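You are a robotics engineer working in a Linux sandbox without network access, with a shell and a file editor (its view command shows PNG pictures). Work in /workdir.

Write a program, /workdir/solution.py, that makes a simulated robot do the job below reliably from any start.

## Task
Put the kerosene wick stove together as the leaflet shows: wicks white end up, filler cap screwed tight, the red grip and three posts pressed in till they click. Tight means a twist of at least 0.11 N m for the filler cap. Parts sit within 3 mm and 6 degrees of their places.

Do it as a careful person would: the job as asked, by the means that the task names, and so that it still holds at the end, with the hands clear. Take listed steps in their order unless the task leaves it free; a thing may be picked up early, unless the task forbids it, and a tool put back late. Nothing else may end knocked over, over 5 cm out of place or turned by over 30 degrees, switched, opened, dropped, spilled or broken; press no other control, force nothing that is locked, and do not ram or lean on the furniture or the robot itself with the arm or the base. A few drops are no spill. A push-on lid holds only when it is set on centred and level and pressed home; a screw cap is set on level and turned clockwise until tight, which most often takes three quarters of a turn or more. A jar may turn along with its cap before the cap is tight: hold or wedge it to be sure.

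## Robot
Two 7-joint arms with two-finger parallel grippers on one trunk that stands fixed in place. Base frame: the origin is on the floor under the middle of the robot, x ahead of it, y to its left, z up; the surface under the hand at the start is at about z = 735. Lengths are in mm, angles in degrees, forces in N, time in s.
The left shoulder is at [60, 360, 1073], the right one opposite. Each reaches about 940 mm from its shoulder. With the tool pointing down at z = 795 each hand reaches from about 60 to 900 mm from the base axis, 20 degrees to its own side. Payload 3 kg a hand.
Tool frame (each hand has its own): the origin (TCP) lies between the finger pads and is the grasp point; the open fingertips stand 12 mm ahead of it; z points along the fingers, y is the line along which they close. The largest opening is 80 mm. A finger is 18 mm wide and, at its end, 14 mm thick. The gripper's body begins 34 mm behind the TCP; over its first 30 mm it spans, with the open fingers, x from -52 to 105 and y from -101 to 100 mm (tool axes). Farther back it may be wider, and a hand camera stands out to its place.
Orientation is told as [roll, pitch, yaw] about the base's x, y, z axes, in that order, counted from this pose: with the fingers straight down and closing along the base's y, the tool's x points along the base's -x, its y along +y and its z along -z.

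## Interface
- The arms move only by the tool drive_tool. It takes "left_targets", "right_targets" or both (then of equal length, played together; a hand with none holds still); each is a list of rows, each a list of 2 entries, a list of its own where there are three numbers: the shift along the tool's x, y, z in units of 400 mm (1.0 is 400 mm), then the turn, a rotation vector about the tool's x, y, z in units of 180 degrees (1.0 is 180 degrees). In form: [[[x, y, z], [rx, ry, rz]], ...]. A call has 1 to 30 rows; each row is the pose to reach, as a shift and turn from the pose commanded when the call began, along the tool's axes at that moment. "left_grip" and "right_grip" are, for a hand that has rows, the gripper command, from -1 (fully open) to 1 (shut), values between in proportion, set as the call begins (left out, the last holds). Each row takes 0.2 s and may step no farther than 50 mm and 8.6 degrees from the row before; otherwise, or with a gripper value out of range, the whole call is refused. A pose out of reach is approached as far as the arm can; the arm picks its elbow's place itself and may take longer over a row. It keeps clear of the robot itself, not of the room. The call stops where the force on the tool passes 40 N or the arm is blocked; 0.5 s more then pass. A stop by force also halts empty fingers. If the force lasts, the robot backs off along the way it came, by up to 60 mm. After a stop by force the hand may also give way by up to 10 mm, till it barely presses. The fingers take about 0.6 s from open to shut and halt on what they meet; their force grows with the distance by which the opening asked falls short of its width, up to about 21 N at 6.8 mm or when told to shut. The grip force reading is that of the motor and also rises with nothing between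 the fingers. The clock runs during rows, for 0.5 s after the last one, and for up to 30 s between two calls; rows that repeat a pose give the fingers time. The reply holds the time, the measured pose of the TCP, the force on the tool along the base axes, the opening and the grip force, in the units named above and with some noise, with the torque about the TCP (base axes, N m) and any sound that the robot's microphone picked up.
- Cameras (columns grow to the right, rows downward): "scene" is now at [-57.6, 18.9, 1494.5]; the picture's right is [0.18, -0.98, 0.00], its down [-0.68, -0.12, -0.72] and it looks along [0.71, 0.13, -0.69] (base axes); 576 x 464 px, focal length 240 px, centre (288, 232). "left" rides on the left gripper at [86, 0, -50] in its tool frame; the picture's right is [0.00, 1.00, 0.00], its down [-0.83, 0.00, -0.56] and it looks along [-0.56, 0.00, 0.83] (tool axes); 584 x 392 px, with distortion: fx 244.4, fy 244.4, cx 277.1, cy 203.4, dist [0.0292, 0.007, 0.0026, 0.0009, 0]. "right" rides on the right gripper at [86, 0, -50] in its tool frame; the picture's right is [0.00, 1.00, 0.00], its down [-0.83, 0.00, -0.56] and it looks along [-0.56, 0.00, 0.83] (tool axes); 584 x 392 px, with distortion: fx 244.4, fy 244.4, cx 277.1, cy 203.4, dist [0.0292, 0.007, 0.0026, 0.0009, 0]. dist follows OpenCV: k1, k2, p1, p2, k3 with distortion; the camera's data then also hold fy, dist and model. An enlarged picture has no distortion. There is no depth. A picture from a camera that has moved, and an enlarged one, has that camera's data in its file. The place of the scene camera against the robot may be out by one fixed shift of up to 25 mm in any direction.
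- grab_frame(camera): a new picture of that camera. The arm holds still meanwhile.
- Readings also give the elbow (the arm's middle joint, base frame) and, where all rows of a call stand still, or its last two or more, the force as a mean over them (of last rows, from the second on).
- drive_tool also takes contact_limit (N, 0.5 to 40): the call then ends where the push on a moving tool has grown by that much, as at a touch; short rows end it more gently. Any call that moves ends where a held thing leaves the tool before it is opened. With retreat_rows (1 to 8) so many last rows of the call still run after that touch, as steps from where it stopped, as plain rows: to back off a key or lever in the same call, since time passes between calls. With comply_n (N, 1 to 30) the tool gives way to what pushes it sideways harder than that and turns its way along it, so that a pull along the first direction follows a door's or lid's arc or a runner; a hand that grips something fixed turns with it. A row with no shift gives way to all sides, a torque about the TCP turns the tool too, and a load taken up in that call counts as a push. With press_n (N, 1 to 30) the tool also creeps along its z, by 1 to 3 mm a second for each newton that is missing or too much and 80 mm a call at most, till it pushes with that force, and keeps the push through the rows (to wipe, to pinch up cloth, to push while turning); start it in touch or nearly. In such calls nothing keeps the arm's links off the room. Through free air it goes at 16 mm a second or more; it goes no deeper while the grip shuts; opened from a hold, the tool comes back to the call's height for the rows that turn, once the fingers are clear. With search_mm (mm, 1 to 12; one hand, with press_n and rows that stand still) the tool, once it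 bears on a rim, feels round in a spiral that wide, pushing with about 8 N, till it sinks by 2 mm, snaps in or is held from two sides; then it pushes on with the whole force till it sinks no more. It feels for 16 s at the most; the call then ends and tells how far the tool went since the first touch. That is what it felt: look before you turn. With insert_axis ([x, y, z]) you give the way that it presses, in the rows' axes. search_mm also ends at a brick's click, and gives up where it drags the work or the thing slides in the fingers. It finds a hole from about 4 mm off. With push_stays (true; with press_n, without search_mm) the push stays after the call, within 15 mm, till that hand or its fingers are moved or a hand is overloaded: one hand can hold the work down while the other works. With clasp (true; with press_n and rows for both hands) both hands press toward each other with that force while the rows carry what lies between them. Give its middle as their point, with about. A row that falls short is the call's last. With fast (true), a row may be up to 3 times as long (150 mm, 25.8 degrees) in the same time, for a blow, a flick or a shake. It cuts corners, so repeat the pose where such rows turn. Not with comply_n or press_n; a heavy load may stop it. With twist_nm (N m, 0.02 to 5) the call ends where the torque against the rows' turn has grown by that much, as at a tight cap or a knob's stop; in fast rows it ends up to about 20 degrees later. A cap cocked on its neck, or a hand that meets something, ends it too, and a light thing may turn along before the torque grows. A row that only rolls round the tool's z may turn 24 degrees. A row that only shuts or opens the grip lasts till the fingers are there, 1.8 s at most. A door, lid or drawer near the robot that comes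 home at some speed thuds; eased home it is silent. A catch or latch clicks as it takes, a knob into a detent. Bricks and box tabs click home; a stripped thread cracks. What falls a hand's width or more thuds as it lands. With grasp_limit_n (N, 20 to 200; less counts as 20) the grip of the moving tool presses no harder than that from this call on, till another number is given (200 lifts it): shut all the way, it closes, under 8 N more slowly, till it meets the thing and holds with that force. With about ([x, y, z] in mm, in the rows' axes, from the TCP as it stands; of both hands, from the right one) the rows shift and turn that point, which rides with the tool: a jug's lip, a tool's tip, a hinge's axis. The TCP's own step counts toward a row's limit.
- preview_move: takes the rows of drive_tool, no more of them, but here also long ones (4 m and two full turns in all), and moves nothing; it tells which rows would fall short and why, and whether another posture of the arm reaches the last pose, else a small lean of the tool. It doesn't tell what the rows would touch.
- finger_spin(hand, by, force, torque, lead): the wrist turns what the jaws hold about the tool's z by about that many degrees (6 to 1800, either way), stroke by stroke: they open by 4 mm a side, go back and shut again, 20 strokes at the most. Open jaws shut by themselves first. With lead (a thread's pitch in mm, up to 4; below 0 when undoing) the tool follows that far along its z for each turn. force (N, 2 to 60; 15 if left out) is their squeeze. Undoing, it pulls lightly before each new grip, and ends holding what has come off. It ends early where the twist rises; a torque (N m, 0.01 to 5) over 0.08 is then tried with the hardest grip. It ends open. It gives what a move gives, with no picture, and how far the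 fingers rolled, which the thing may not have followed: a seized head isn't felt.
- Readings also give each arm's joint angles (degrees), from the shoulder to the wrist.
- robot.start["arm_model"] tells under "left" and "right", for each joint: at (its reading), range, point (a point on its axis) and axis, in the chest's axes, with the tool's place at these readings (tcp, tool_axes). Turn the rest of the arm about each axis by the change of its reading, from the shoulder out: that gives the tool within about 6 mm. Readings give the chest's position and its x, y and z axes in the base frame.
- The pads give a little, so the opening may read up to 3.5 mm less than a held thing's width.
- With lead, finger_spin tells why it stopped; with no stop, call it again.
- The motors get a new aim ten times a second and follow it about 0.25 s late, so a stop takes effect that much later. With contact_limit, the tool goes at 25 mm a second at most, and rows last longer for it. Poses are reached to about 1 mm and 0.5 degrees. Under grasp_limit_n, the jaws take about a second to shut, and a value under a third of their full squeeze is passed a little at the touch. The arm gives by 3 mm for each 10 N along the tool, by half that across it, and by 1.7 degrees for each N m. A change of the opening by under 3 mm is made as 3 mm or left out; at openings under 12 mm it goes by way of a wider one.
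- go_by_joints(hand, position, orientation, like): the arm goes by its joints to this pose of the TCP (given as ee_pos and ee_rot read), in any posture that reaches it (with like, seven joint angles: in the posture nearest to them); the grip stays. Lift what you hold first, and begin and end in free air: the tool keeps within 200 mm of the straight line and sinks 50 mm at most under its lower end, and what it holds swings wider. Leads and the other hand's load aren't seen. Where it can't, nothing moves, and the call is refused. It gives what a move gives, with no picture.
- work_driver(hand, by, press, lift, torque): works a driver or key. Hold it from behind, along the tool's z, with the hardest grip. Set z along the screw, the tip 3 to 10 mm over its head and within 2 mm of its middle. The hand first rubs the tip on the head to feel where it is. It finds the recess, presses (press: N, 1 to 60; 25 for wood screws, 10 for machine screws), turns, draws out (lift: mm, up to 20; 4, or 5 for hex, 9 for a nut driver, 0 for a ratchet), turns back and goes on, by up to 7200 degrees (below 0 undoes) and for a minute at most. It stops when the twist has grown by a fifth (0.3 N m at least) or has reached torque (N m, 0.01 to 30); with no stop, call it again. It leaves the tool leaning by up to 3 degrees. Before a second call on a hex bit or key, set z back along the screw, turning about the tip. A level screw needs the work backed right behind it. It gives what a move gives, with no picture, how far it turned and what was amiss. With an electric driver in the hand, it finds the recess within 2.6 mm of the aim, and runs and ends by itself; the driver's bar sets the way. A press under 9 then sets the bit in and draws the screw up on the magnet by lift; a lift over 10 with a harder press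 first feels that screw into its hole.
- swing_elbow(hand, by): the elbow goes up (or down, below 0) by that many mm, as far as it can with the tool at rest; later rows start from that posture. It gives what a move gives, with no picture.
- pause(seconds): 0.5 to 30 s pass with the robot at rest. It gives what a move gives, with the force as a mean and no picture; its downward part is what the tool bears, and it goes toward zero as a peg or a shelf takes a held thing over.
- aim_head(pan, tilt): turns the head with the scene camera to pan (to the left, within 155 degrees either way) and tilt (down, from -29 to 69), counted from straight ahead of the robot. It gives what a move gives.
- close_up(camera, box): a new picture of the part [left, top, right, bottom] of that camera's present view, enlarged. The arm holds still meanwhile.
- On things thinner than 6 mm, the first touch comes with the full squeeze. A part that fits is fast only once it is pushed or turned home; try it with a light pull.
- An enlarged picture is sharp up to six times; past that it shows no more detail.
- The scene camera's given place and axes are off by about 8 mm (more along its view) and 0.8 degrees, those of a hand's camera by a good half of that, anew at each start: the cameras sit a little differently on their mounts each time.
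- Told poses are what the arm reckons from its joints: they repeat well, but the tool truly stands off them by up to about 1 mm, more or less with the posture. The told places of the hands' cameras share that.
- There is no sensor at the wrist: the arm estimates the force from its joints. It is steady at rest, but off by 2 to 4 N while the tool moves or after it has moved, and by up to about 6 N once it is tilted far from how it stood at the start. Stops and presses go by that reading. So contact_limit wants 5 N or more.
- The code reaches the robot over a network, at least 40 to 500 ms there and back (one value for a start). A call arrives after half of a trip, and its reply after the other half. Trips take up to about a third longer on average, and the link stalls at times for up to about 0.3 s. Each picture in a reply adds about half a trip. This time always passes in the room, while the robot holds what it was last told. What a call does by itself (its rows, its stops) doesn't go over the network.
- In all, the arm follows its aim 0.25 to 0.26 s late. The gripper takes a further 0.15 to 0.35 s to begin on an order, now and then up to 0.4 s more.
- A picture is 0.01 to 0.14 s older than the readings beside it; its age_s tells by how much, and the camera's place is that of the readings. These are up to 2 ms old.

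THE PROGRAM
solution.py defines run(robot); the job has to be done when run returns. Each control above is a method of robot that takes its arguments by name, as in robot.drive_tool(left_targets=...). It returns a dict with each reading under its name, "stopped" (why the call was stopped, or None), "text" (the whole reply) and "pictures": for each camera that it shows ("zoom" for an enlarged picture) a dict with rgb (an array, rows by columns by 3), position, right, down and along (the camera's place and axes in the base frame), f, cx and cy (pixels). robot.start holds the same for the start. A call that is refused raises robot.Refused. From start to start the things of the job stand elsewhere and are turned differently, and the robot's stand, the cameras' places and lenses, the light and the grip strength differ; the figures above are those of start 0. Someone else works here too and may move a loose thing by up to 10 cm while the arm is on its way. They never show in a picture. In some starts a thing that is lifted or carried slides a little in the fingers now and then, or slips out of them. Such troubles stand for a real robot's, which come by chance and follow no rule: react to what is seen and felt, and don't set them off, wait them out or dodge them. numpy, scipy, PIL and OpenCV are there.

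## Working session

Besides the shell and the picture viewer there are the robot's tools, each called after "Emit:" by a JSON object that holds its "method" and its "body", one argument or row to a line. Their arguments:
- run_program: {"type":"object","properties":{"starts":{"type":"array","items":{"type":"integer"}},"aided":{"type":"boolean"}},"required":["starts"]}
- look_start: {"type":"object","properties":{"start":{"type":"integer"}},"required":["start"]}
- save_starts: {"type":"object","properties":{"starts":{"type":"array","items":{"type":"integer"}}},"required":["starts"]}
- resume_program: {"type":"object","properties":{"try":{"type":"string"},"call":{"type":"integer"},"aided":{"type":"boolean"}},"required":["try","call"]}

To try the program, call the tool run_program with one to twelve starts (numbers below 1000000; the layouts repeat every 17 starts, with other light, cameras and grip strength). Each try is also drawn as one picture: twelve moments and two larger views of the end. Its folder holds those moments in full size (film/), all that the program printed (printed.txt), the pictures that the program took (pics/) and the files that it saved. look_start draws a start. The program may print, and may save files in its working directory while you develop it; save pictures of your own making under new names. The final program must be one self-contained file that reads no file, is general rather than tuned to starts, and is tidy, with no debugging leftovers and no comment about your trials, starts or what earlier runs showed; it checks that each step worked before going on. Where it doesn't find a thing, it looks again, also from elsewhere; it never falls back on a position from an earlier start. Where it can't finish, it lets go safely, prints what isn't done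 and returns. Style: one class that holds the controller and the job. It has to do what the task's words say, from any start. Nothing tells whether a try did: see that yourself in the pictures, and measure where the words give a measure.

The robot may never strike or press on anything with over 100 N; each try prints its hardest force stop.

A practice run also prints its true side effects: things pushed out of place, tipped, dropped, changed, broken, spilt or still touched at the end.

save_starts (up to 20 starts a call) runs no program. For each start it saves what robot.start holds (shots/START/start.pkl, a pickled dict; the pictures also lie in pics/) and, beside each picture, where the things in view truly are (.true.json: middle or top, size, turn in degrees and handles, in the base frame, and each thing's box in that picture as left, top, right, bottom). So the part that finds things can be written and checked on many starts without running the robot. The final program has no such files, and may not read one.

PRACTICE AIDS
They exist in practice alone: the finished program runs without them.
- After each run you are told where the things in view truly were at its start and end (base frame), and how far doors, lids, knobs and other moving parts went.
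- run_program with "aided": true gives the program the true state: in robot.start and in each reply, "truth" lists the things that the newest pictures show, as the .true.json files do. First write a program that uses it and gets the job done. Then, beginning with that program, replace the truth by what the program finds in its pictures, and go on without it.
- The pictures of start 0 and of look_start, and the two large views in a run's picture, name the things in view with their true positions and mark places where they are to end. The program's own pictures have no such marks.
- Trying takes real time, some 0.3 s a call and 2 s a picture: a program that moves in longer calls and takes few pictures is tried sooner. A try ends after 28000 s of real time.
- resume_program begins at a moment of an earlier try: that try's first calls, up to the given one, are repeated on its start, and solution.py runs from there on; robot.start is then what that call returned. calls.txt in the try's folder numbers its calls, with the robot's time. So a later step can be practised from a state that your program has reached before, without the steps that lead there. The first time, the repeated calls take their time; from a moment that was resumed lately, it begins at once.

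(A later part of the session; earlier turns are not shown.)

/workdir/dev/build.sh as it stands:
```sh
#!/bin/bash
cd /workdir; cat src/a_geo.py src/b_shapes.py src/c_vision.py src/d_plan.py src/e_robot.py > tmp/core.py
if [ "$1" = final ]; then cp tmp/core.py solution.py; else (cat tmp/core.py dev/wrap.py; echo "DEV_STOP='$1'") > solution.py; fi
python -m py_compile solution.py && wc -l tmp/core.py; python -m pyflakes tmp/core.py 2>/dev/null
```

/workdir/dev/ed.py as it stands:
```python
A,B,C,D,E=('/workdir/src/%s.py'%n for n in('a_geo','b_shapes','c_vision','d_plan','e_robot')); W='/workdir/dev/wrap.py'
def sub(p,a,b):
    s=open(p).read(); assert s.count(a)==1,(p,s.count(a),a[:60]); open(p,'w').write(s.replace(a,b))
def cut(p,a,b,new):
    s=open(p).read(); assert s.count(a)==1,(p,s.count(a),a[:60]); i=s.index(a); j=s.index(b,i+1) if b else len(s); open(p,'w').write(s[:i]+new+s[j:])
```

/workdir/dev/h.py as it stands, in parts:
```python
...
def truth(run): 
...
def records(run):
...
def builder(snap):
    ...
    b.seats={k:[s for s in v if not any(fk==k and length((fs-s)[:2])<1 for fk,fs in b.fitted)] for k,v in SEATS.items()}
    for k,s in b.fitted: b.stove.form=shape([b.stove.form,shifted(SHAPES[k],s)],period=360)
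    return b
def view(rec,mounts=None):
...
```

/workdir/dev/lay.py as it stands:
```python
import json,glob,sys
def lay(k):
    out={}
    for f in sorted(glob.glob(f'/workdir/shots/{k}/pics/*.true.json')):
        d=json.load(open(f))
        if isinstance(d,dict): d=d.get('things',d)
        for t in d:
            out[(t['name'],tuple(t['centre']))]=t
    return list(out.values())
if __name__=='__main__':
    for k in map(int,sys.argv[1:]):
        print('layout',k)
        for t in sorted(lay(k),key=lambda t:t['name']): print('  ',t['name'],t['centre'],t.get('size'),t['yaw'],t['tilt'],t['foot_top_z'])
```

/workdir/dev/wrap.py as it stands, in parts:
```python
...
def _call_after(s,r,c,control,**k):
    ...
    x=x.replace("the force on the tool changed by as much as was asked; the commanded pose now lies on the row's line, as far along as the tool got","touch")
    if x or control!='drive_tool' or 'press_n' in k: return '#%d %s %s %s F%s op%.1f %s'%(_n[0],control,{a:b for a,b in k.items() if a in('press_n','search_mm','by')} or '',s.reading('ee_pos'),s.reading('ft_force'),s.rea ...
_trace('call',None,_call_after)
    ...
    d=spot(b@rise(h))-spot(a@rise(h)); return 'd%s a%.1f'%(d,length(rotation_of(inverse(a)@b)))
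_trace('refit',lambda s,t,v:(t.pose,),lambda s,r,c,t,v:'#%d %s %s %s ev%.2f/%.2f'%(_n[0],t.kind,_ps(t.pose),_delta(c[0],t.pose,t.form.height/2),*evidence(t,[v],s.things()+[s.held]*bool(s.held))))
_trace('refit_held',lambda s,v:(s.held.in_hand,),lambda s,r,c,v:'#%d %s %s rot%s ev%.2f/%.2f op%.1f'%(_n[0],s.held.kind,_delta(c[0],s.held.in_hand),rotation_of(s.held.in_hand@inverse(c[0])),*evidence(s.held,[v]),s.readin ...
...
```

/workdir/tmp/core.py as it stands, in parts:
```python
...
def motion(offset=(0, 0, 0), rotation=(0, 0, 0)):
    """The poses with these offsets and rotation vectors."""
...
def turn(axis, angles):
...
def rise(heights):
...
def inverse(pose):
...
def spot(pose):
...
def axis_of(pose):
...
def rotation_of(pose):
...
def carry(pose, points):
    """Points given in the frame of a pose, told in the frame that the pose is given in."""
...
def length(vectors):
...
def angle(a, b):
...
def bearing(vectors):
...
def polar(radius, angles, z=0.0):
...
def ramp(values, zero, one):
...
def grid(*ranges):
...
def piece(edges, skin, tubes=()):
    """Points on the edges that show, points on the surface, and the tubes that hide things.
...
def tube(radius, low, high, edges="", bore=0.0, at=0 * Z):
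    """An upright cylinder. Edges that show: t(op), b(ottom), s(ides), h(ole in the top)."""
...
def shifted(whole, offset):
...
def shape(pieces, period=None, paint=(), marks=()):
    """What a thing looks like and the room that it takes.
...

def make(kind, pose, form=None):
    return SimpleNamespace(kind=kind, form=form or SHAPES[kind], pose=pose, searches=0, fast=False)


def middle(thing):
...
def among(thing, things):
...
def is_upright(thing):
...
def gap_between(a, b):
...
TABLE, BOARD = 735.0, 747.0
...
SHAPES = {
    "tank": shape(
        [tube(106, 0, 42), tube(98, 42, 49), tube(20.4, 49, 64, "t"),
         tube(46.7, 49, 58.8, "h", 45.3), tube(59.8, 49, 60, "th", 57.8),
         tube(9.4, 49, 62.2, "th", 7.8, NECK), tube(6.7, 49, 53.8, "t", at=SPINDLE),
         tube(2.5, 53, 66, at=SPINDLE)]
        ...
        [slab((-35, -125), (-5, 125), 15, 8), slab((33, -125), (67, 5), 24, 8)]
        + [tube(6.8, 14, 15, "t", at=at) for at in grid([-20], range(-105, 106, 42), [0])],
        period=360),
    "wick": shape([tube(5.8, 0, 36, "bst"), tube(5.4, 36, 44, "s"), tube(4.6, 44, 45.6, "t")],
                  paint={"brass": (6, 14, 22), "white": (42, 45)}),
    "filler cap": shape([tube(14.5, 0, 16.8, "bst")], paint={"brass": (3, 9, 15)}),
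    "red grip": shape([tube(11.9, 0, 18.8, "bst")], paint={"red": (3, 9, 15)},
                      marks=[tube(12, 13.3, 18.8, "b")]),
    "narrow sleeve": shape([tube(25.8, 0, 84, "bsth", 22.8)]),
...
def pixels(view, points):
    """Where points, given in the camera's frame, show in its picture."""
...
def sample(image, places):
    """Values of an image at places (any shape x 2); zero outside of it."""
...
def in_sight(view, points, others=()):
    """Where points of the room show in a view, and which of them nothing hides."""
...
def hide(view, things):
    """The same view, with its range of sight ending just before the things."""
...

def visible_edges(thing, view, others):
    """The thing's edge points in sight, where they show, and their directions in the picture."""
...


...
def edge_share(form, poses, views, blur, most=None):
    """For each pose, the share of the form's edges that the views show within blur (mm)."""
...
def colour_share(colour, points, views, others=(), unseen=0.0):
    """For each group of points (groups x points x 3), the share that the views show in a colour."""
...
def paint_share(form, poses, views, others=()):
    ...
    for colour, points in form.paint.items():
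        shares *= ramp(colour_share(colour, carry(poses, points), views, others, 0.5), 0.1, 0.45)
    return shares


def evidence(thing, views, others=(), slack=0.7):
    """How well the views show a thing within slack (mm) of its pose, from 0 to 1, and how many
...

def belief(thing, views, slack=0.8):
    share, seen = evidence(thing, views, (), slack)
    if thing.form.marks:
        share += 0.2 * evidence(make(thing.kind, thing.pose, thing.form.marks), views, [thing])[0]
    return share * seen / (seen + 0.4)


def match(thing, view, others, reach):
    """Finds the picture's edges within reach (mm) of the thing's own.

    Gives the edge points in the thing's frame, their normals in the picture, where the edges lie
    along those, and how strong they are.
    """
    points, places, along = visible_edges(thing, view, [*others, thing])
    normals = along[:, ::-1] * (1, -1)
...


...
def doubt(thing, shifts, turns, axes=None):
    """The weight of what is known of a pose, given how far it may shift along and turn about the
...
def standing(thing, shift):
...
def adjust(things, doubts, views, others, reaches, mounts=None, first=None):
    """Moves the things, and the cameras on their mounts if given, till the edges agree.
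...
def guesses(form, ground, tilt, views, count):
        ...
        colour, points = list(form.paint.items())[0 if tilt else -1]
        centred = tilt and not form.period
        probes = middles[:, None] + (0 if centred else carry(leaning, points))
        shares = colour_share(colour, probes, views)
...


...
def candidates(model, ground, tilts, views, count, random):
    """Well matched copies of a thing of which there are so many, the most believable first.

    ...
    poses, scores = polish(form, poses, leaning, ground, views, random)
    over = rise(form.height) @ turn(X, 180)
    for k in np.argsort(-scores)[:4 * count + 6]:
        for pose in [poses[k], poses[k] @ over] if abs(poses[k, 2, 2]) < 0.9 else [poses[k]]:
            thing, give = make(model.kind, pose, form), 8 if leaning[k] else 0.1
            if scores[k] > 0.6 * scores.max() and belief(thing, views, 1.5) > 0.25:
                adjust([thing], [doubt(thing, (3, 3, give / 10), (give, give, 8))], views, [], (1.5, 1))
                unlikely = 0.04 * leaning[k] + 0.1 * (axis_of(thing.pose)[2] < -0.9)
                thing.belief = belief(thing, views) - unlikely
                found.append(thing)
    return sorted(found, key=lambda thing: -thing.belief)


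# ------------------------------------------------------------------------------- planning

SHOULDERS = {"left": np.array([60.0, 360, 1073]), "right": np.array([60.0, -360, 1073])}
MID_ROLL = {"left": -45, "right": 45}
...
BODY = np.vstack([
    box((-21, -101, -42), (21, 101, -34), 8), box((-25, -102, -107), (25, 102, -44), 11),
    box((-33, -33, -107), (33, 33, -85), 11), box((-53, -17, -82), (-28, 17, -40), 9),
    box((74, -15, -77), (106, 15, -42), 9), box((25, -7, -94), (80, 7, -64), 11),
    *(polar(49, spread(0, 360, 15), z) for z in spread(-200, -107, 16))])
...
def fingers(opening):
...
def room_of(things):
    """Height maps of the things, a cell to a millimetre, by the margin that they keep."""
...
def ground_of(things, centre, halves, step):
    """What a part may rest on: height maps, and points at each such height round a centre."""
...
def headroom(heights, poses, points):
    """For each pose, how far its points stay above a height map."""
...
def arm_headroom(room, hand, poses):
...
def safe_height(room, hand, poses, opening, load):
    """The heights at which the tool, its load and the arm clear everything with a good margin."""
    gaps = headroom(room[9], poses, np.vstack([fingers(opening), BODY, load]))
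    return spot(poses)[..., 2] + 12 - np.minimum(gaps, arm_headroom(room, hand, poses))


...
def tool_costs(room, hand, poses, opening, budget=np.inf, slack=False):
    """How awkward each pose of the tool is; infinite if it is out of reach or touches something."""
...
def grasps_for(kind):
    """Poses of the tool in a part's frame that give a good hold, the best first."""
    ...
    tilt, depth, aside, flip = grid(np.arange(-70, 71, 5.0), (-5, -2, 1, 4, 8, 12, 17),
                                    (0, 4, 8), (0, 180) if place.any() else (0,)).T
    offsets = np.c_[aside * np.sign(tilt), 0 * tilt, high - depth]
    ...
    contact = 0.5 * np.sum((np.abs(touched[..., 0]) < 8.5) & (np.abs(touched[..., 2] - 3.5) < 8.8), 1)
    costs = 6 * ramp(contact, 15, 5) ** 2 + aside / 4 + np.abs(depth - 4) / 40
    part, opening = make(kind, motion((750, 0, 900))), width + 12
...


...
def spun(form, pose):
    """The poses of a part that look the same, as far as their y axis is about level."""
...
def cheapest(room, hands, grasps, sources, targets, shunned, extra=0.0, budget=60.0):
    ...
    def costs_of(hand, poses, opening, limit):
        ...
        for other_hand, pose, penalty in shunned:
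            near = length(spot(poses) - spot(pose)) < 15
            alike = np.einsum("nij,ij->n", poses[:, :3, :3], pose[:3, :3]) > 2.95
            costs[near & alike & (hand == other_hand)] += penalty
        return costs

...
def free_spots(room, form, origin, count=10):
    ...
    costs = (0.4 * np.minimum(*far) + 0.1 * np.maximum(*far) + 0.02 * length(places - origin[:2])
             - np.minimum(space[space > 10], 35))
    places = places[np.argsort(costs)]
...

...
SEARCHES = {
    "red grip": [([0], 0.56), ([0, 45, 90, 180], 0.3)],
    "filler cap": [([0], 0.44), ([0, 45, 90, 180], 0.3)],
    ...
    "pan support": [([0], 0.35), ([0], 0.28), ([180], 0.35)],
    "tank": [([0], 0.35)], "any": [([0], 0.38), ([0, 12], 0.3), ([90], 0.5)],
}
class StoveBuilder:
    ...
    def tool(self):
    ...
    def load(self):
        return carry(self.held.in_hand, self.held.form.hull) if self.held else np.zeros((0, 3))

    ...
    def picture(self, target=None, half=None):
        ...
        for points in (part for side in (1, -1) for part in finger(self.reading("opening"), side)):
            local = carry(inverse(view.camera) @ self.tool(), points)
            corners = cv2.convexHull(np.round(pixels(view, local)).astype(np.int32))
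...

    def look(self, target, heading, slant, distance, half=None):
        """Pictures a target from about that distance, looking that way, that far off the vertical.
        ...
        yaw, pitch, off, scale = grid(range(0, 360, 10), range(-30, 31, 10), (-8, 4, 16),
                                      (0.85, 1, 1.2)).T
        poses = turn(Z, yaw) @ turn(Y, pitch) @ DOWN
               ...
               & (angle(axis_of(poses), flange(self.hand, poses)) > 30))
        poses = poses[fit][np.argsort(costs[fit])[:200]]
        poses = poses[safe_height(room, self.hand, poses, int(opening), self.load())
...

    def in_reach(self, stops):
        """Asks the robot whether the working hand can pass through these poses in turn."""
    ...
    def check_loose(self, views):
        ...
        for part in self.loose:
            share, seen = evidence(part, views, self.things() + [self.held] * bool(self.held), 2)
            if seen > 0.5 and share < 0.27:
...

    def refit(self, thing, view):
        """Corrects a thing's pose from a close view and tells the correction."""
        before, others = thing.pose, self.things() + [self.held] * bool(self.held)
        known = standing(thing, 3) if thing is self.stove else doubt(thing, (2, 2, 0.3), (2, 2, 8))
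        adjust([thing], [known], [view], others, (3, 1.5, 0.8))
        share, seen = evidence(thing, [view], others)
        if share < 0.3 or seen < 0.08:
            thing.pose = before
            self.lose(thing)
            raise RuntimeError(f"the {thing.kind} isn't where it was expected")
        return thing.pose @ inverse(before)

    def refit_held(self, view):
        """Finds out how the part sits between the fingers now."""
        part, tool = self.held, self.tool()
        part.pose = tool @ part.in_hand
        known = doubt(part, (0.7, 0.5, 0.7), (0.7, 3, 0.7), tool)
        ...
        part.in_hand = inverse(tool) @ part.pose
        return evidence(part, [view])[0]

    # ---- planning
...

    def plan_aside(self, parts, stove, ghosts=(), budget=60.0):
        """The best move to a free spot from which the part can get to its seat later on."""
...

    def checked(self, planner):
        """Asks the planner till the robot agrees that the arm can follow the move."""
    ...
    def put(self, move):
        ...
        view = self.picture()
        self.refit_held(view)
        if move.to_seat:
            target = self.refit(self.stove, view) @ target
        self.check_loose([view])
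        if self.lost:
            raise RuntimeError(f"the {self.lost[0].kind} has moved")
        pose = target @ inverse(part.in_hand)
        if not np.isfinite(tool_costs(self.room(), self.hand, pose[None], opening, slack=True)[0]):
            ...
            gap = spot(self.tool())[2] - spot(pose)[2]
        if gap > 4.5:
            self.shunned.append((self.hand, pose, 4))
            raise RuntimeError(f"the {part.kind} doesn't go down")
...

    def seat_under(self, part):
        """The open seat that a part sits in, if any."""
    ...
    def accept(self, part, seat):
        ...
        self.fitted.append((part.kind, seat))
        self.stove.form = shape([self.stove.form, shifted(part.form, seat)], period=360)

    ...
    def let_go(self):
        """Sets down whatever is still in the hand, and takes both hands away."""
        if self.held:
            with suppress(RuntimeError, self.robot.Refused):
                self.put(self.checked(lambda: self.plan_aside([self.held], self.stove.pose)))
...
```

View /workdir/tmp/a.png

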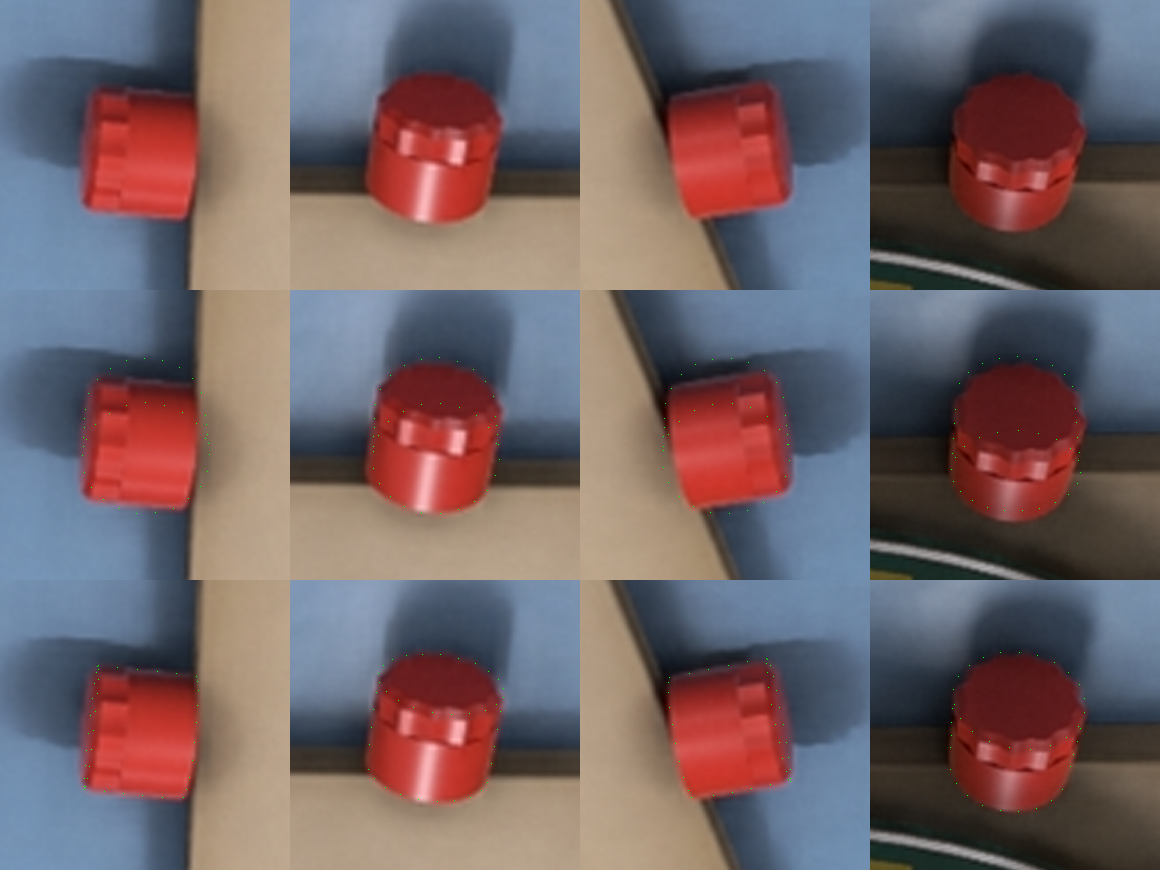

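```bash
cd /workdir; cat > tmp/t.py <<'EOF'
import sys; sys.path.insert(0,'dev')
from h import *
for run in sorted(glob.glob('runs/019_*')):
  R=records(run); k=0
  for r in R[:-1]:
    if 'put' in r['where'] and r['snap']['held'] and 'look' not in r['where']:
        if 'start3' in run and r['n']>375: break
        b=builder(r['snap']); v=view(r); p=b.held; tool=v.tool
        down=-tool[2,:3]; side=np.cross(Y,down)
        d,s,a=grid(np.arange(-3,22,1.),np.arange(-4,4.1,1),np.arange(-12,13,2.)).T
        P=tool@motion(np.outer(d,down)+np.outer(s,side),np.outer(a,Y))@p.in_hand
        t0=time.time(); sc=edge_share(p.form,P,[v],0.4); near=(abs(d)<=2)&(abs(s)<=2)&(abs(a)<=4); far=(abs(d)>3)|(abs(s)>3)|(abs(a)>6)
        i=np.argmax(sc*far); j=np.argmax(sc*near)
        print('%s#%d %s near %.2f (%d,%d,%d) far %.2f (%d,%d,%d)%s'%(run[-1],r['n'],p.kind[:5],sc[j],d[j],s[j],a[j],sc[i],d[i],s[i],a[i],' <<<' if sc[i]>sc[j] else ''),end=' | ' if k%2==0 else '\n'); k+=1
  print()
EOF
python tmp/t.py
```

```text
0#74 wick near 0.13 (-2,1,-2) far 0.12 (-3,4,-4) | 0#86 red g near 0.15 (0,0,-2) far 0.13 (2,-1,-10)
0#108 red g near 0.18 (-1,1,2) far 0.17 (-2,4,4) | 0#140 fille near 0.15 (-1,-2,-2) far 0.16 (-3,4,2) <<<
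0#167 wick near 0.06 (-2,2,-2) far 0.06 (-3,4,-4) | 0#182 wick near 0.11 (1,-2,2) far 0.11 (2,-4,2)
0#197 wick near 0.13 (1,-2,4) far 0.11 (-1,4,-2) | 0#211 wick near 0.08 (1,-2,0) far 0.08 (2,-3,12)
0#225 wick near 0.05 (0,0,2) far 0.05 (1,-2,10) | 0#239 post near 0.06 (-1,1,0) far 0.07 (6,3,-12) <<<
0#251 post near 0.10 (-1,-1,0) far 0.09 (21,-4,-4) | 0#263 wick near 0.16 (1,-2,0) far 0.16 (1,-4,6)
0#278 narro near 0.17 (2,-2,0) far 0.18 (2,-4,2) <<< | 0#291 wide  near 0.12 (2,-2,0) far 0.12 (1,-4,2)
0#303 drum near 0.12 (1,1,0) far 0.10 (7,-3,2) | 0#318 sprea near 0.10 (2,1,-4) far 0.16 (5,-1,2) <<<
0#333 post near 0.12 (1,-2,4) far 0.12 (-2,4,6) <<< | 0#358 post near 0.19 (-2,1,-2) far 0.22 (14,4,-8) <<<
0#385 post near 0.06 (-1,1,2) far 0.07 (0,-4,10) <<< | 
1#83 fille near 0.17 (1,0,0) far 0.13 (4,-4,-2) | 1#95 red g near 0.17 (2,-1,2) far 0.18 (4,-3,0) <<<
1#118 red g near 0.16 (-2,1,4) far 0.15 (0,-2,8) | 1#145 fille near 0.13 (1,-2,-2) far 0.11 (2,-4,-2)
1#169 wick near 0.10 (1,-2,2) far 0.10 (2,-4,2) <<< | 1#181 wick near 0.11 (2,-2,2) far 0.09 (0,4,12)
1#193 wick near 0.04 (-1,-1,2) far 0.04 (0,-4,2) | 1#207 wick near 0.15 (0,0,-4) far 0.16 (0,3,-10) <<<
1#221 wick near 0.10 (1,-2,0) far 0.10 (1,-4,2) <<< | 1#234 post near 0.12 (1,-1,0) far 0.14 (20,0,-4) <<<
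1#246 post near 0.09 (-1,0,0) far 0.13 (18,1,-4) <<< | 1#260 post near 0.08 (-2,-2,-4) far 0.14 (0,-4,-12) <<<
1#273 wick near 0.09 (0,0,-4) far 0.10 (0,-4,4) <<< | 1#290 narro near 0.20 (1,0,0) far 0.17 (2,-4,2)
1#303 wide  near 0.15 (2,-2,0) far 0.12 (1,-4,0) | 1#315 drum near 0.12 (2,-2,2) far 0.16 (4,-1,0) <<<

3#116 red g near 0.16 (2,-2,-4) far 0.15 (3,-3,-8) | 3#142 fille near 0.09 (2,-2,-4) far 0.09 (4,-3,-12) <<<
3#164 wick near 0.06 (1,-2,0) far 0.06 (2,-4,2) | 3#177 wick near 0.08 (1,-2,2) far 0.07 (1,-4,2)
3#191 wick near 0.06 (1,-1,2) far 0.06 (3,-4,4) <<< | 3#205 wick near 0.11 (0,-2,2) far 0.11 (0,-4,2)
3#217 drum near 0.13 (1,-2,0) far 0.13 (1,-4,0) <<< | 3#229 wick near 0.07 (2,-1,0) far 0.11 (2,-1,12) <<<
3#242 post near 0.09 (-1,1,0) far 0.10 (1,-4,2) <<< | 3#256 post near 0.09 (1,-1,-4) far 0.11 (19,-1,-10) <<<
3#270 post near 0.17 (-1,0,0) far 0.19 (14,1,-4) <<< | 3#283 post near 0.14 (0,-2,0) far 0.19 (15,3,-6) <<<
3#297 post near 0.13 (1,-2,0) far 0.12 (-2,4,-2) | 3#310 post near 0.08 (0,0,0) far 0.09 (7,3,-10) <<<
3#322 post near 0.13 (0,-1,0) far 0.17 (15,4,-6) <<< | 3#335 post near 0.11 (-2,1,0) far 0.14 (16,4,-6) <<<
3#347 post near 0.05 (-1,-1,4) far 0.10 (21,2,-10) <<< | 3#354 post near 0.06 (0,2,4) far 0.10 (14,-4,-8) <<<
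3#360 post near 0.12 (1,2,4) far 0.15 (14,-3,4) <<< | 3#365 post near 0.13 (1,1,2) far 0.16 (19,3,0) <<<
3#370 post near 0.11 (0,2,4) far 0.16 (19,0,2) <<< | 
6#125 red g near 0.09 (-1,-1,2) far 0.09 (-3,4,-8) <<< | 
```

```bash
cd /workdir; cat > tmp/t.py <<'EOF'
import sys; sys.path.insert(0,'dev')
from h import *
MM=pickle.load(open('tmp/mounts.pkl','rb'))
def rough(t,views,z):
    vals=[]
    for v in views:
        ring=polar(t.form.radius+.3,np.arange(0,360,4),z); eye=spot(inverse(t.pose)@v.camera)
        ring=ring[angle(ring*(1,1,0),eye-ring)<55]
        if not len(ring): continue
        pl,sh=in_sight(v,carry(t.pose,ring))
        vals+=list(length(sample(v.field,pl[sh])))
    return np.mean(vals) if vals else 0
for run in sorted(glob.glob('runs/018_*'))+['runs/019_start6']:
    R=records(run); T=[t for t in truth(run) if t[0]=='red grip'][0]
    mm=MM.get(run) or MM.get(run.split('/')[-1]) or R[-1]['snap']['mounts']
    V=[view(r,mm) for r in R[:-1] if r['n']<76 or '018' in run]
    for name,VV in(('sweep',V[:20] if '019' not in run else V[1:20]),('close',V[20:] if '019' in run else V[18:])):
        VV=[v for v in VV if evidence(make('red grip',motion(T[1])),[v])[1]>.3]
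        if not VV or name=='close' and T[2]<5: continue
        b=builder(R[-1]['snap']); b.fixtures=b.fixtures or builder(R[-2]['snap']).fixtures
        ground=ground_of(b.fixtures,T[1],(20,20),3.6); m=make('red grip',None); marks=m.form.marks; m.form.marks=()
        c=candidates(m,ground,[0,90],VV,1,b.random); m.form.marks=marks
        up=[t for t in c if angle(axis_of(t.pose),Z)<20][:1]; ly=[t for t in c if 60<angle(axis_of(t.pose),Z)<120 and axis_of(t.pose)[0]<0][:1]
        print(run[5:],name,len(VV),'true',T[2],*['| t%.0f b%.2f knurl %.2f plain %.2f'%(angle(axis_of(t.pose),Z),t.belief,rough(t,VV,16),rough(t,VV,4)) for t in up+ly],flush=True)
EOF
python tmp/t.py
```

```text
018_start10 sweep 8 true 90 | t0 b0.40 knurl 0.47 plain 0.31 | t90 b0.50 knurl 0.18 plain 0.25
018_start10 close 3 true 90 | t0 b0.41 knurl 0.00 plain 0.00 | t90 b0.56 knurl 0.21 plain 0.26
018_start11 sweep 10 true 0 | t1 b0.52 knurl 0.15 plain 0.09
018_start12 sweep 10 true 90 | t0 b0.42 knurl 0.46 plain 0.24 | t90 b0.50 knurl 0.23 plain 0.29
018_start12 close 6 true 90 | t0 b0.38 knurl 0.54 plain 0.15 | t90 b0.57 knurl 0.23 plain 0.31
018_start13 sweep 10 true 0 | t0 b0.64 knurl 0.09 plain 0.12
018_start16 sweep 10 true 90 | t0 b0.34 knurl 0.48 plain 0.29 | t90 b0.47 knurl 0.23 plain 0.25
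018_start16 close 5 true 90 | t0 b0.40 knurl 0.40 plain 0.21 | t90 b0.53 knurl 0.22 plain 0.33
018_start2 sweep 6 true 90 | t0 b0.45 knurl 0.39 plain 0.44 | t90 b0.53 knurl 0.20 plain 0.22
018_start2 close 3 true 90 | t13 b0.39 knurl 0.33 plain 0.45 | t90 b0.58 knurl 0.26 plain 0.32
018_start3 sweep 8 true 0 | t0 b0.62 knurl 0.08 plain 0.08
018_start4 sweep 13 true 0 | t0 b0.60 knurl 0.17 plain 0.23
018_start5 sweep 12 true 0 | t1 b0.51 knurl 0.17 plain 0.29
018_start6 sweep 9 true 87 | t0 b0.38 knurl 0.54 plain 0.32 | t90 b0.40 knurl 0.26 plain 0.29
018_start6 close 5 true 87 | t0 b0.42 knurl 0.56 plain 0.11 | t90 b0.48 knurl 0.25 plain 0.34
018_start7 sweep 7 true 0 | t0 b0.62 knurl 0.16 plain 0.06
018_start9 sweep 14 true 0 | t0 b0.64 knurl 0.11 plain 0.11
019_start6 sweep 6 true 87 | t0 b0.39 knurl 0.47 plain 0.17 | t90 b0.45 knurl 0.22 plain 0.28
019_start6 close 3 true 87 | t0 b0.44 knurl 0.00 plain 0.00 | t90 b0.49 knurl 0.21 plain 0.39
```

```bash
cd /workdir; cat > tmp/e.py <<'EOF'
import sys; sys.path.insert(0,'dev')
from ed import *
sub(B,'''    "red grip": shape([tube(11.9, 0, 18.8, "bst")], paint={"red": (3, 9, 15)},
                      marks=[tube(12, 13.3, 18.8, "b")]),''','''    "red grip": shape([tube(11.9, 0, 18.8, "bst")], marks=[tube(12, 13.3, 18.8, "b")],
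                      paint={"red": polar(10.7, range(0, 360, 15), (1.2, 17.6) * 12)}),''')
sub(C,'''        shares *= ramp(colour_share(colour, carry(poses, points), views, others, 0.5), 0.1, 0.45)''',
'''        share = colour_share(colour, carry(poses, points), views, others, 0.5)
        shares *= ramp(share, 0.3, 0.95) if colour == "red" else ramp(share, 0.1, 0.45)''')
sub(C,'''        centred = tilt and not form.period
        probes = middles[:, None] + (0 if centred else carry(leaning, points))''','''        centred = tilt and not form.period or colour == "red"
        probes = middles[:, None] + (0 if centred else carry(leaning, points))''')
cut(C,'def belief(','def match(','''def belief(thing, views, slack=0.8):
    share, seen = evidence(thing, views, (), slack)
    return share * seen / (seen + 0.4)


def turned_over(thing):
    return make(thing.kind, thing.pose @ rise(thing.form.height) @ turn(X, 180), thing.form)


def marks_share(thing, views):
    return evidence(make(thing.kind, thing.pose, thing.form.marks), views, [thing])[0]


''')
cut(C,'    over = rise(form.height) @ turn(X, 180)\n',None,'''    for k in np.argsort(-scores)[:4 * count + 6]:
        first, give = make(model.kind, poses[k], form), 8 if leaning[k] else 0.1
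        ends = [first, turned_over(first)] if abs(poses[k, 2, 2]) < 0.9 else [first]
        if form.marks:
            ends = [max(ends, key=partial(marks_share, views=views))]
        for thing in ends:
            if scores[k] > 0.6 * scores.max() and belief(thing, views, 1.5) > 0.25:
                known = doubt(thing, (3, 3, give / 10), (give, give, 8))
                adjust([thing], [known], views, [], (1.5, 1))
                unlikely = 0.04 * leaning[k] + 0.1 * (axis_of(thing.pose)[2] < -0.9)
                thing.belief = belief(thing, views) - unlikely
                found.append(thing)
    return sorted(found, key=lambda thing: -thing.belief)
''')
EOF
python tmp/e.py; dev/build.sh ""; python - <<'EOF'
s=open('/workdir/tmp/t.py').read()
s=s.replace("m.form.marks=()","pass").replace(" and axis_of(t.pose)[0]<0","").replace("knurl %.2f plain %.2f'%(angle(axis_of(t.pose),Z),t.belief,rough(t,VV,16),rough(t,VV,4))","@%.0f marks %.2f/%.2f'%(angle(axis_of(t.pose),Z),t.belief,bearing(axis_of(t.pose)),marks_share(t,VV),marks_share(turned_over(t),VV))")
open('/workdir/tmp/t.py','w').write(s)
EOF
python tmp/t.py
```

```text
1503 tmp/core.py
018_start10 sweep 8 true 90 | t90 b0.49 @172 marks 0.00/-0.17
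018_start10 close 3 true 90 | t90 b0.56 @173 marks 0.15/-0.08
018_start11 sweep 10 true 0 | t0 b0.51 @-114 marks 0.24/0.30
018_start12 sweep 10 true 90 | t90 b0.49 @173 marks -0.01/-0.22
018_start12 close 6 true 90 | t90 b0.57 @172 marks 0.17/-0.04
018_start13 sweep 10 true 0 | t0 b0.64 @-116 marks 0.28/0.41
018_start16 sweep 10 true 90 | t90 b0.42 @-180 marks -0.11/-0.19
018_start16 close 5 true 90 | t90 b0.52 @-179 marks 0.07/-0.12
018_start2 sweep 6 true 90 | t90 b0.49 @157 marks -0.06/-0.22
018_start2 close 3 true 90 | t90 b0.58 @155 marks 0.09/-0.07
018_start3 sweep 8 true 0 | t0 b0.62 @147 marks 0.29/0.38
018_start4 sweep 13 true 0 | t0 b0.60 @24 marks 0.26/0.37
018_start5 sweep 12 true 0 | t1 b0.44 @-154 marks 0.33/0.38
018_start6 sweep 9 true 87 | t0 b0.28 @-130 marks 0.40/0.39 | t90 b0.39 @175 marks -0.12/-0.23
018_start6 close 5 true 87 | t0 b0.34 @-88 marks 0.41/0.51 | t90 b0.48 @174 marks 0.09/-0.19
018_start7 sweep 7 true 0 | t0 b0.62 @-121 marks 0.30/0.42
018_start9 sweep 14 true 0 | t0 b0.64 @149 marks 0.27/0.37
019_start6 sweep 6 true 87 | t0 b0.30 @-123 marks 0.46/0.40 | t90 b0.44 @175 marks -0.12/-0.30
019_start6 close 3 true 87 | t0 b0.39 @163 marks 0.40/0.52 | t90 b0.49 @173 marks 0.08/-0.14
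```

```bash
cd /workdir; cat > tmp/e.py <<'EOF'
import sys; sys.path.insert(0,'dev')
from ed import *
sub(E,'"red grip": [([0], 0.56),','"red grip": [([0], 0.48),')
# shapes
sub(B,'''def make(kind, pose, form=None):
    return SimpleNamespace(kind=kind, form=form or SHAPES[kind], pose=pose, searches=0, fast=False)
''','''def joined(whole, part, seat):
    """The shape of a whole with a part on it. What lies deep in the part's bore is too dark to see."""
    radii, heights = length(whole.edges[:, :2]) + np.abs(whole.edges[:, 3]), whole.edges[:, 2] - seat[2]
    dark = (radii < part.tubes[0, 5]) & (heights > -5) & (heights < part.height - 30)
    return shape([piece(whole.edges[~dark], whole.skin, whole.tubes), shifted(part, seat)], period=360)


def make(kind, pose, form=None):
    return SimpleNamespace(kind=kind, form=form or SHAPES[kind], pose=pose, searches=0, fast=False,
                           jammed=False)
''')
sub(B,'''        + [tube(6.8, 14, 15, "t", at=at) for at in grid([-20], range(-105, 106, 42), [0])],''',
'''        + [tube(6.8, 14, 15, "t", at=at) for at in grid([-20], range(-105, 106, 42), [0])]
        + [tube(15, 0, 14.5, at=at) for at in grid([-20], range(-105, 106, 21), [0])]
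        + [tube(17, 0, 23.5, at=at) for at in grid([50], range(-105, 0, 45), [0])],''')
sub(E,'''        self.stove.form = shape([self.stove.form, shifted(part.form, seat)], period=360)''','''        self.stove.form = joined(self.stove.form, part.form, seat)''')
sub('dev/h.py','shape([b.stove.form,shifted(SHAPES[k],s)],period=360)','joined(b.stove.form,SHAPES[k],s)')
# vision: masks
sub(C,'''def visible_edges(''','''def masked(view, points):
    """The same view, with its range of sight ending before the hull round some points."""
    local, depth = carry(inverse(view.camera), points), view.range.copy()
    local = local[local[:, 2] > 15]
    corners = cv2.convexHull(np.round(pixels(view, local)).astype(np.int32))
    cv2.fillConvexPoly(depth, corners, float(local[:, 2].min()))
    cv2.polylines(depth, [corners], True, float(local[:, 2].min()), 7)
    return SimpleNamespace(**{**vars(view), "range": np.minimum(view.range, depth)})


def visible_edges(''')
cut(E,'''            local = carry(inverse(view.camera) @ self.tool(), points)''','''    def look(''','''            view = masked(view, carry(tool, points))
        return view

    def past_load(self, view):
        """The view without what the held part covers."""
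        if not self.held:
            return view
        self.held.pose = self.tool() @ self.held.in_hand
        if self.held.kind == "pan support":
            return hide(view, [self.held])
        return masked(view, carry(self.held.pose, self.held.form.hull))

''')
cut(E,'''        poses = poses[fit][np.argsort(costs[fit])[:200]]''','''    def in_reach(''','''        for some in np.array_split(poses[fit][np.argsort(costs[fit])[:1600]], 8):
            heights = safe_height(room, self.hand, some, int(opening), self.load())
            for pose in some[heights < spot(some)[:, 2]][:9:3]:
                if self.in_reach([pose]):
                    self.glide(room, pose, None if self.held else opening)
                    return [self.past_load(self.picture(target, half))]
        return []

''')
sub(E,'(0.85, 1, 1.2)).T','(0.85, 1, 1.2, 1.5)).T')
sub(E,'''evidence(part, views, self.things() + [self.held] * bool(self.held), 2)''','evidence(part, views, self.things(), 2)')
cut(E,'    def refit(self','    def refit_held','''    def refit(self, thing, view):
        """Corrects a thing's pose from a close view, unless it is hidden, and tells the correction."""
        before = thing.pose
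        known = standing(thing, 3) if thing is self.stove else doubt(thing, (2, 2, 0.3), (2, 2, 8))
        adjust([thing], [known], [view], self.things(), (3, 1.5, 0.8))
        share, seen = evidence(thing, [view], self.things())
        hidden = seen < min(0.25, 30 / len(thing.form.edges))
        if hidden or share < 0.3:
            thing.pose = before
        if share < 0.3 and not hidden:
            self.shunned.append((self.hand, self.tool(), 3))
            self.lose(thing)
            raise RuntimeError(f"the {thing.kind} isn't where it was expected")
        return thing.pose @ inverse(before)

''')
sub(E,'''        return evidence(part, [view])[0]
''','')
sub(E,'''return carry(self.held.in_hand, self.held.form.hull) if self.held else np.zeros((0, 3))''','''return carry(self.held.in_hand, self.held.form.hull) if self.held else np.zeros((1, 3))''')
sub(D,'''    """The heights at which the tool, its load and the arm clear everything with a good margin."""
    gaps = headroom(room[9], poses, np.vstack([fingers(opening), BODY, load]))
    return spot(poses)[..., 2] + 12 - np.minimum(gaps, arm_headroom(room, hand, poses))''',
'''    """The heights at which the arm, the tool and a load that may slide clear everything well."""
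    gaps = [headroom(room[9], poses, np.vstack([fingers(opening), BODY])),
            headroom(room[9], poses, load) - 10, arm_headroom(room, hand, poses)]
    return spot(poses)[..., 2] + 12 - np.min(gaps, 0)''')
# grasps
sub(D,'(0, 4, 8), (0, 180)','(0, 5, 8, 10.5), (0, 180)')
sub(D,'aside / 4 + np.abs(depth - 4) / 40','aside / 4 + (17 - depth) / 20')
sub(D,'''            near = length(spot(poses) - spot(pose)) < 15
            alike = np.einsum("nij,ij->n", poses[:, :3, :3], pose[:3, :3]) > 2.95
            costs[near & alike & (hand == other_hand)] += penalty''','''            near = length((spot(poses) - spot(pose))[:, :2]) < 15
            alike = ramp(np.einsum("nij,ij->n", poses[:, :3, :3], pose[:3, :3]), 2.4, 2.98)
            costs += penalty * near * alike * (hand == other_hand)''')
sub(D,'np.minimum(space[space > 10], 35))','np.minimum(space[space > 10], 25 + form.height / 3))')
cut(E,'    def plan_aside(','    def checked(','''    def plan_aside(self, parts, stove, ghosts=(), without=(), budget=60.0):
        """The best move to a free spot from which the part can get to its seat later on."""
        form, kind = parts[0].form, parts[0].kind
        room, seats = self.room(without, ghosts), self.seat_poses(kind, stove)
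        spots = [spun(form, pose) for pose in free_spots(room, form, middle(parts[0]))]
        onward = [cheapest(room, SHOULDERS, grasps_for(kind), poses, seats, [], budget=20)
                  for poses in spots]
        extra = [(move.cost if move else 30) + rank / 10
                 for rank, move in enumerate(onward) for _ in spots[rank]]
        move = spots and self.plan(self.room(without), parts, np.concatenate(spots),
                                   np.array(extra), budget)
        if move:
            move.to_seat = False
        return move or None

    def plan_move(self, parts, without=()):
        """The best move that takes one of the parts to a seat, at once or by way of a free spot."""
        move = self.plan(self.room(without), parts, self.seat_poses(parts[0].kind, self.stove.pose))
        if move and move.cost < 11 and not move.part.jammed:
            return move
        budget = 60 if self.held else move.cost - 8 if move else 29
        return self.plan_aside(parts, self.stove.pose, (), without, budget) or move

    def plan_next(self, kind):
        """Plans the next move of a part of this kind, or of a thing that is in its way."""
        parts = [self.held] if self.held else [part for part in self.loose if part.kind == kind]
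        for group in ([part for part in parts if not is_upright(part)], parts):
            if group and (move := self.plan_move(group)):
                return move
        others = [part for part in self.loose if part.kind != kind and not self.held]
        others.sort(key=lambda other: min(gap_between(other, t) for t in [self.stove, *parts]))
        for count in (1, 2, 3, 5, len(others)) if others else ():
            if wish := self.plan_move(parts, others[:count]):
                ends, opening = np.array([wish.pick, wish.put]), wish.grasp.opening
                hand = carry(ends, np.vstack([fingers(opening), BODY])).reshape(-1, 3)
                for other in sorted(others[:count], key=lambda other: -tool_costs(
                        room_of([other]), wish.hand, ends, opening).sum()):
                    low = hand[hand[:, 2] < BOARD + other.form.height + 30]
                    ghost = make("hand", np.eye(4), piece([], low))
                    if move := self.plan_aside([other], self.stove.pose, [ghost]):
                        return move
        raise RuntimeError(f"there is no way to get the {kind} to its place")

''')
cut(E,'''        self.refit_held(view)
        if move.to_seat:''','''        pose = target @ inverse(part.in_hand)''','''        self.refit_held(view)
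        if move.to_seat:
            target = self.refit(self.stove, self.past_load(view)) @ target
''')
cut(E,'''        if gap > 4.5:
            self.shunned''','''    def seat_under''','''        part.jammed = gap > (4.5 if move.to_seat else 22)
        if part.jammed:
            self.shunned.append((self.hand, pose, 4))
            raise RuntimeError(f"the {part.kind} doesn't go down")
        part.pose, part.fast = target, "snap" in self.heard
        self.loose.append(part)
        view = self.leave(opening)
        self.check_loose([view])
        if among(part, self.loose):
            self.refit(part, view)

''')
sub(E,'''        """Sets down whatever is still in the hand, and takes both hands away."""
''','''        """Sets down whatever is still in the hand, and takes both hands away."""
        self.lost = []
''')
sub(W,"*evidence(t,[v],s.things()+[s.held]*bool(s.held))","*evidence(t,[v],s.things())")
sub(W,"    if x or control!='drive_tool'","    x=' | '.join(l for l in x.split(' | ') if not l.startswith('stops so far'))\n    if x or control not in('drive_tool','pause')")
EOF
python tmp/e.py; dev/build.sh ""; cat > tmp/t.py <<'EOF'
import sys; sys.path.insert(0,'dev')
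from h import *
def pl(b,r,v):
    b.reply=r['reply']; return b.past_load(v)
for run,n in(('019_start0',385),('019_start1',315)):
    R=records('runs/'+run); r=[r for r in R if r['n']==n][0]; b=builder(r['snap']); v=pl(b,r,view(r)); d=b.refit(b.stove,v); print(spot(b.stove.pose),evidence(b.stove,[v],b.things()),len(b.stove.form.edges))
    later=[x for x in R if x['n']>n]
    for rs in (later[:3],later[1:4],later[3:6]):
        b=builder(r['snap']); V=[pl(b,x,view(x)) for x in rs]; true=b.stove.pose.copy()
        print('  true belief %.2f'%belief(b.stove,V),evidence(b.stove,V),end=' ')
        b.stove.pose=motion((40,-50,0))@b.stove.pose; b.lose(b.stove); t0=time.time()
        b.recognise(V,np.r_[spot(b.stove.pose)[:2],762],140); print([t.kind for t in b.lost],spot(b.stove.pose)-spot(true),rotation_of(inverse(true)@b.stove.pose),'%.0fs'%(time.time()-t0),flush=True)
EOF
python tmp/t.py
```

```text
1538 tmp/core.py
[741.61  59.9  746.99] (np.float64(0.6895758910479808), 0.11736526946107785) 835
  true belief 0.41 (np.float64(0.625026606366048), 0.7173652694610778) [] [ 0.49 -0.    0.01] [ 0.02 -0.06  0.05] 21s
  true belief 0.40 (np.float64(0.581716010766284), 0.8311377245508982) [] [0.33 0.13 0.01] [ 0.07 -0.03  0.07] 24s
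  true belief 0.40 (np.float64(0.5430764557752763), 1.0011976047904192) [] [0.56 0.19 0.01] [ 0.05 -0.1   0.16] 28s
[737.93 127.73 747.  ] (np.float64(0.38111892673949643), 0.10486322188449848) 658
  true belief 0.44 (np.float64(0.5902542515208757), 1.013677811550152) [] [0.39 0.   0.  ] [-0.27 -0.16  0.03] 25s
  true belief 0.42 (np.float64(0.5725408498406216), 1.0395136778115501) [] [ 0.31 -0.15  0.  ] [-0.14 -0.05 -0.09] 20s
  true belief 0.38 (np.float64(0.514666787511826), 0.9878419452887538) [] [0.4  0.91 0.  ] [-0.09 -0.13  0.92] 23s
```

```bash
cd /workdir; ls dev tmp | head -60; cat dev/plan_plot.py | head -50; cat dev/h2.sh
```

```text
dev:
__pycache__
ba0.py
ba1.py
build.sh
collect.py
ed.py
fitc.py
h.py
h0.py
h1.py
h2.py
h2.sh
h3.py
h4.py
h5.py
h6.py
h7.py
h8.py
h9.py
kin.py
lay.py
lg.sh
lib.py
mont.py
p0.py
plan_plot.py
sheet.py
show.py
v.py
v0.py
v1.py
v2.py
v3.py
v4.py
w0.py
w1.py
wrap.py

tmp:
a.png
b.png
cal15.npy
core.py
e.py
mounts.pkl
o1
o2
prof
src_old
t.py
top.log
top.txt
import sys; sys.path.insert(0,'/workdir/dev')
from lay import lay
import numpy as np, cv2
def board(k):
    post=max([t['centre'] for t in lay(k%17) if 'post' in t['name']],key=lambda c:c[1]); return np.array([post[0]+70,post[1]+265,747.])
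ims=[]
S=0.42
for k in range(17):
    im=np.full((int(560*S),int(1250*S),3),255,np.uint8); B=board(k)
    P=lambda x,y:(int((700-y)*S),int((1060-x)*S))
    cv2.rectangle(im,P(B[0]+170,B[1]+440),P(B[0]-170,B[1]-440),(180,200,230),1)
    cv2.rectangle(im,P(B[0]-125,B[1]-131),P(B[0]-155,B[1]-369),(100,120,150),1)
    cv2.rectangle(im,P(B[0]-53,B[1]-245),P(B[0]-87,B[1]-375),(100,120,150),1)
    cv2.circle(im,P(B[0]+62.5,B[1]),int(106*S),(0,140,0),1)
    for s in (360,-360): cv2.circle(im,P(60,s),int(795*S),(220,220,220),1)
    for t in lay(k):
        c=t['centre']; n=t['name']; r={'wick tube':6,'narrow pierced sleeve':26,'wide pierced sleeve':51.5,'burner drum':65.5,'flame spreader':28.5,'pan support':90,'filler cap':14.5,'wick raiser grip':12,'stove post':7}[n]
        col={'wick tube':(0,140,255),'filler cap':(0,200,200),'wick raiser grip':(0,0,255),'burner drum':(255,0,0),'stove post':(0,0,0)}.get(n,(90,90,90))
        cv2.circle(im,P(*c[:2]),int(r*S+.5),col,-1 if r<15 else 1,cv2.LINE_AA)
        if t['tilt']>2: cv2.putText(im,str(t['tilt']),P(c[0],c[1]-10),0,.3,(200,0,200),1)
    cv2.putText(im,f'{k} {B[:2]}',(2,12),0,.4,(0,0,0),1); ims.append(im)
ims.append(ims[0]*0+255)
cv2.imwrite('tmp/a.png',np.vstack([np.hstack(ims[i:i+3]) for i in range(0,18,3)]))
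export OMP_NUM_THREADS=1 OPENBLAS_NUM_THREADS=1; cd /workdir; python dev/h2.py 'runs/018_start1*' runs/018_start2 > tmp/o1 2>&1 & python dev/h2.py 'runs/018_start[3-9]' > tmp/o2 2>&1; wait; cat tmp/o1 tmp/o2
```

```bash
cd /workdir; python - <<'EOF'
import sys; sys.path.insert(0,'dev')
from ed import *
sub(E,'"tank": [([0], 0.35)],','"tank": [([0], 0.35), ([0], 0.29)],')
EOF
dev/build.sh ""
```

```text
1538 tmp/core.py
```

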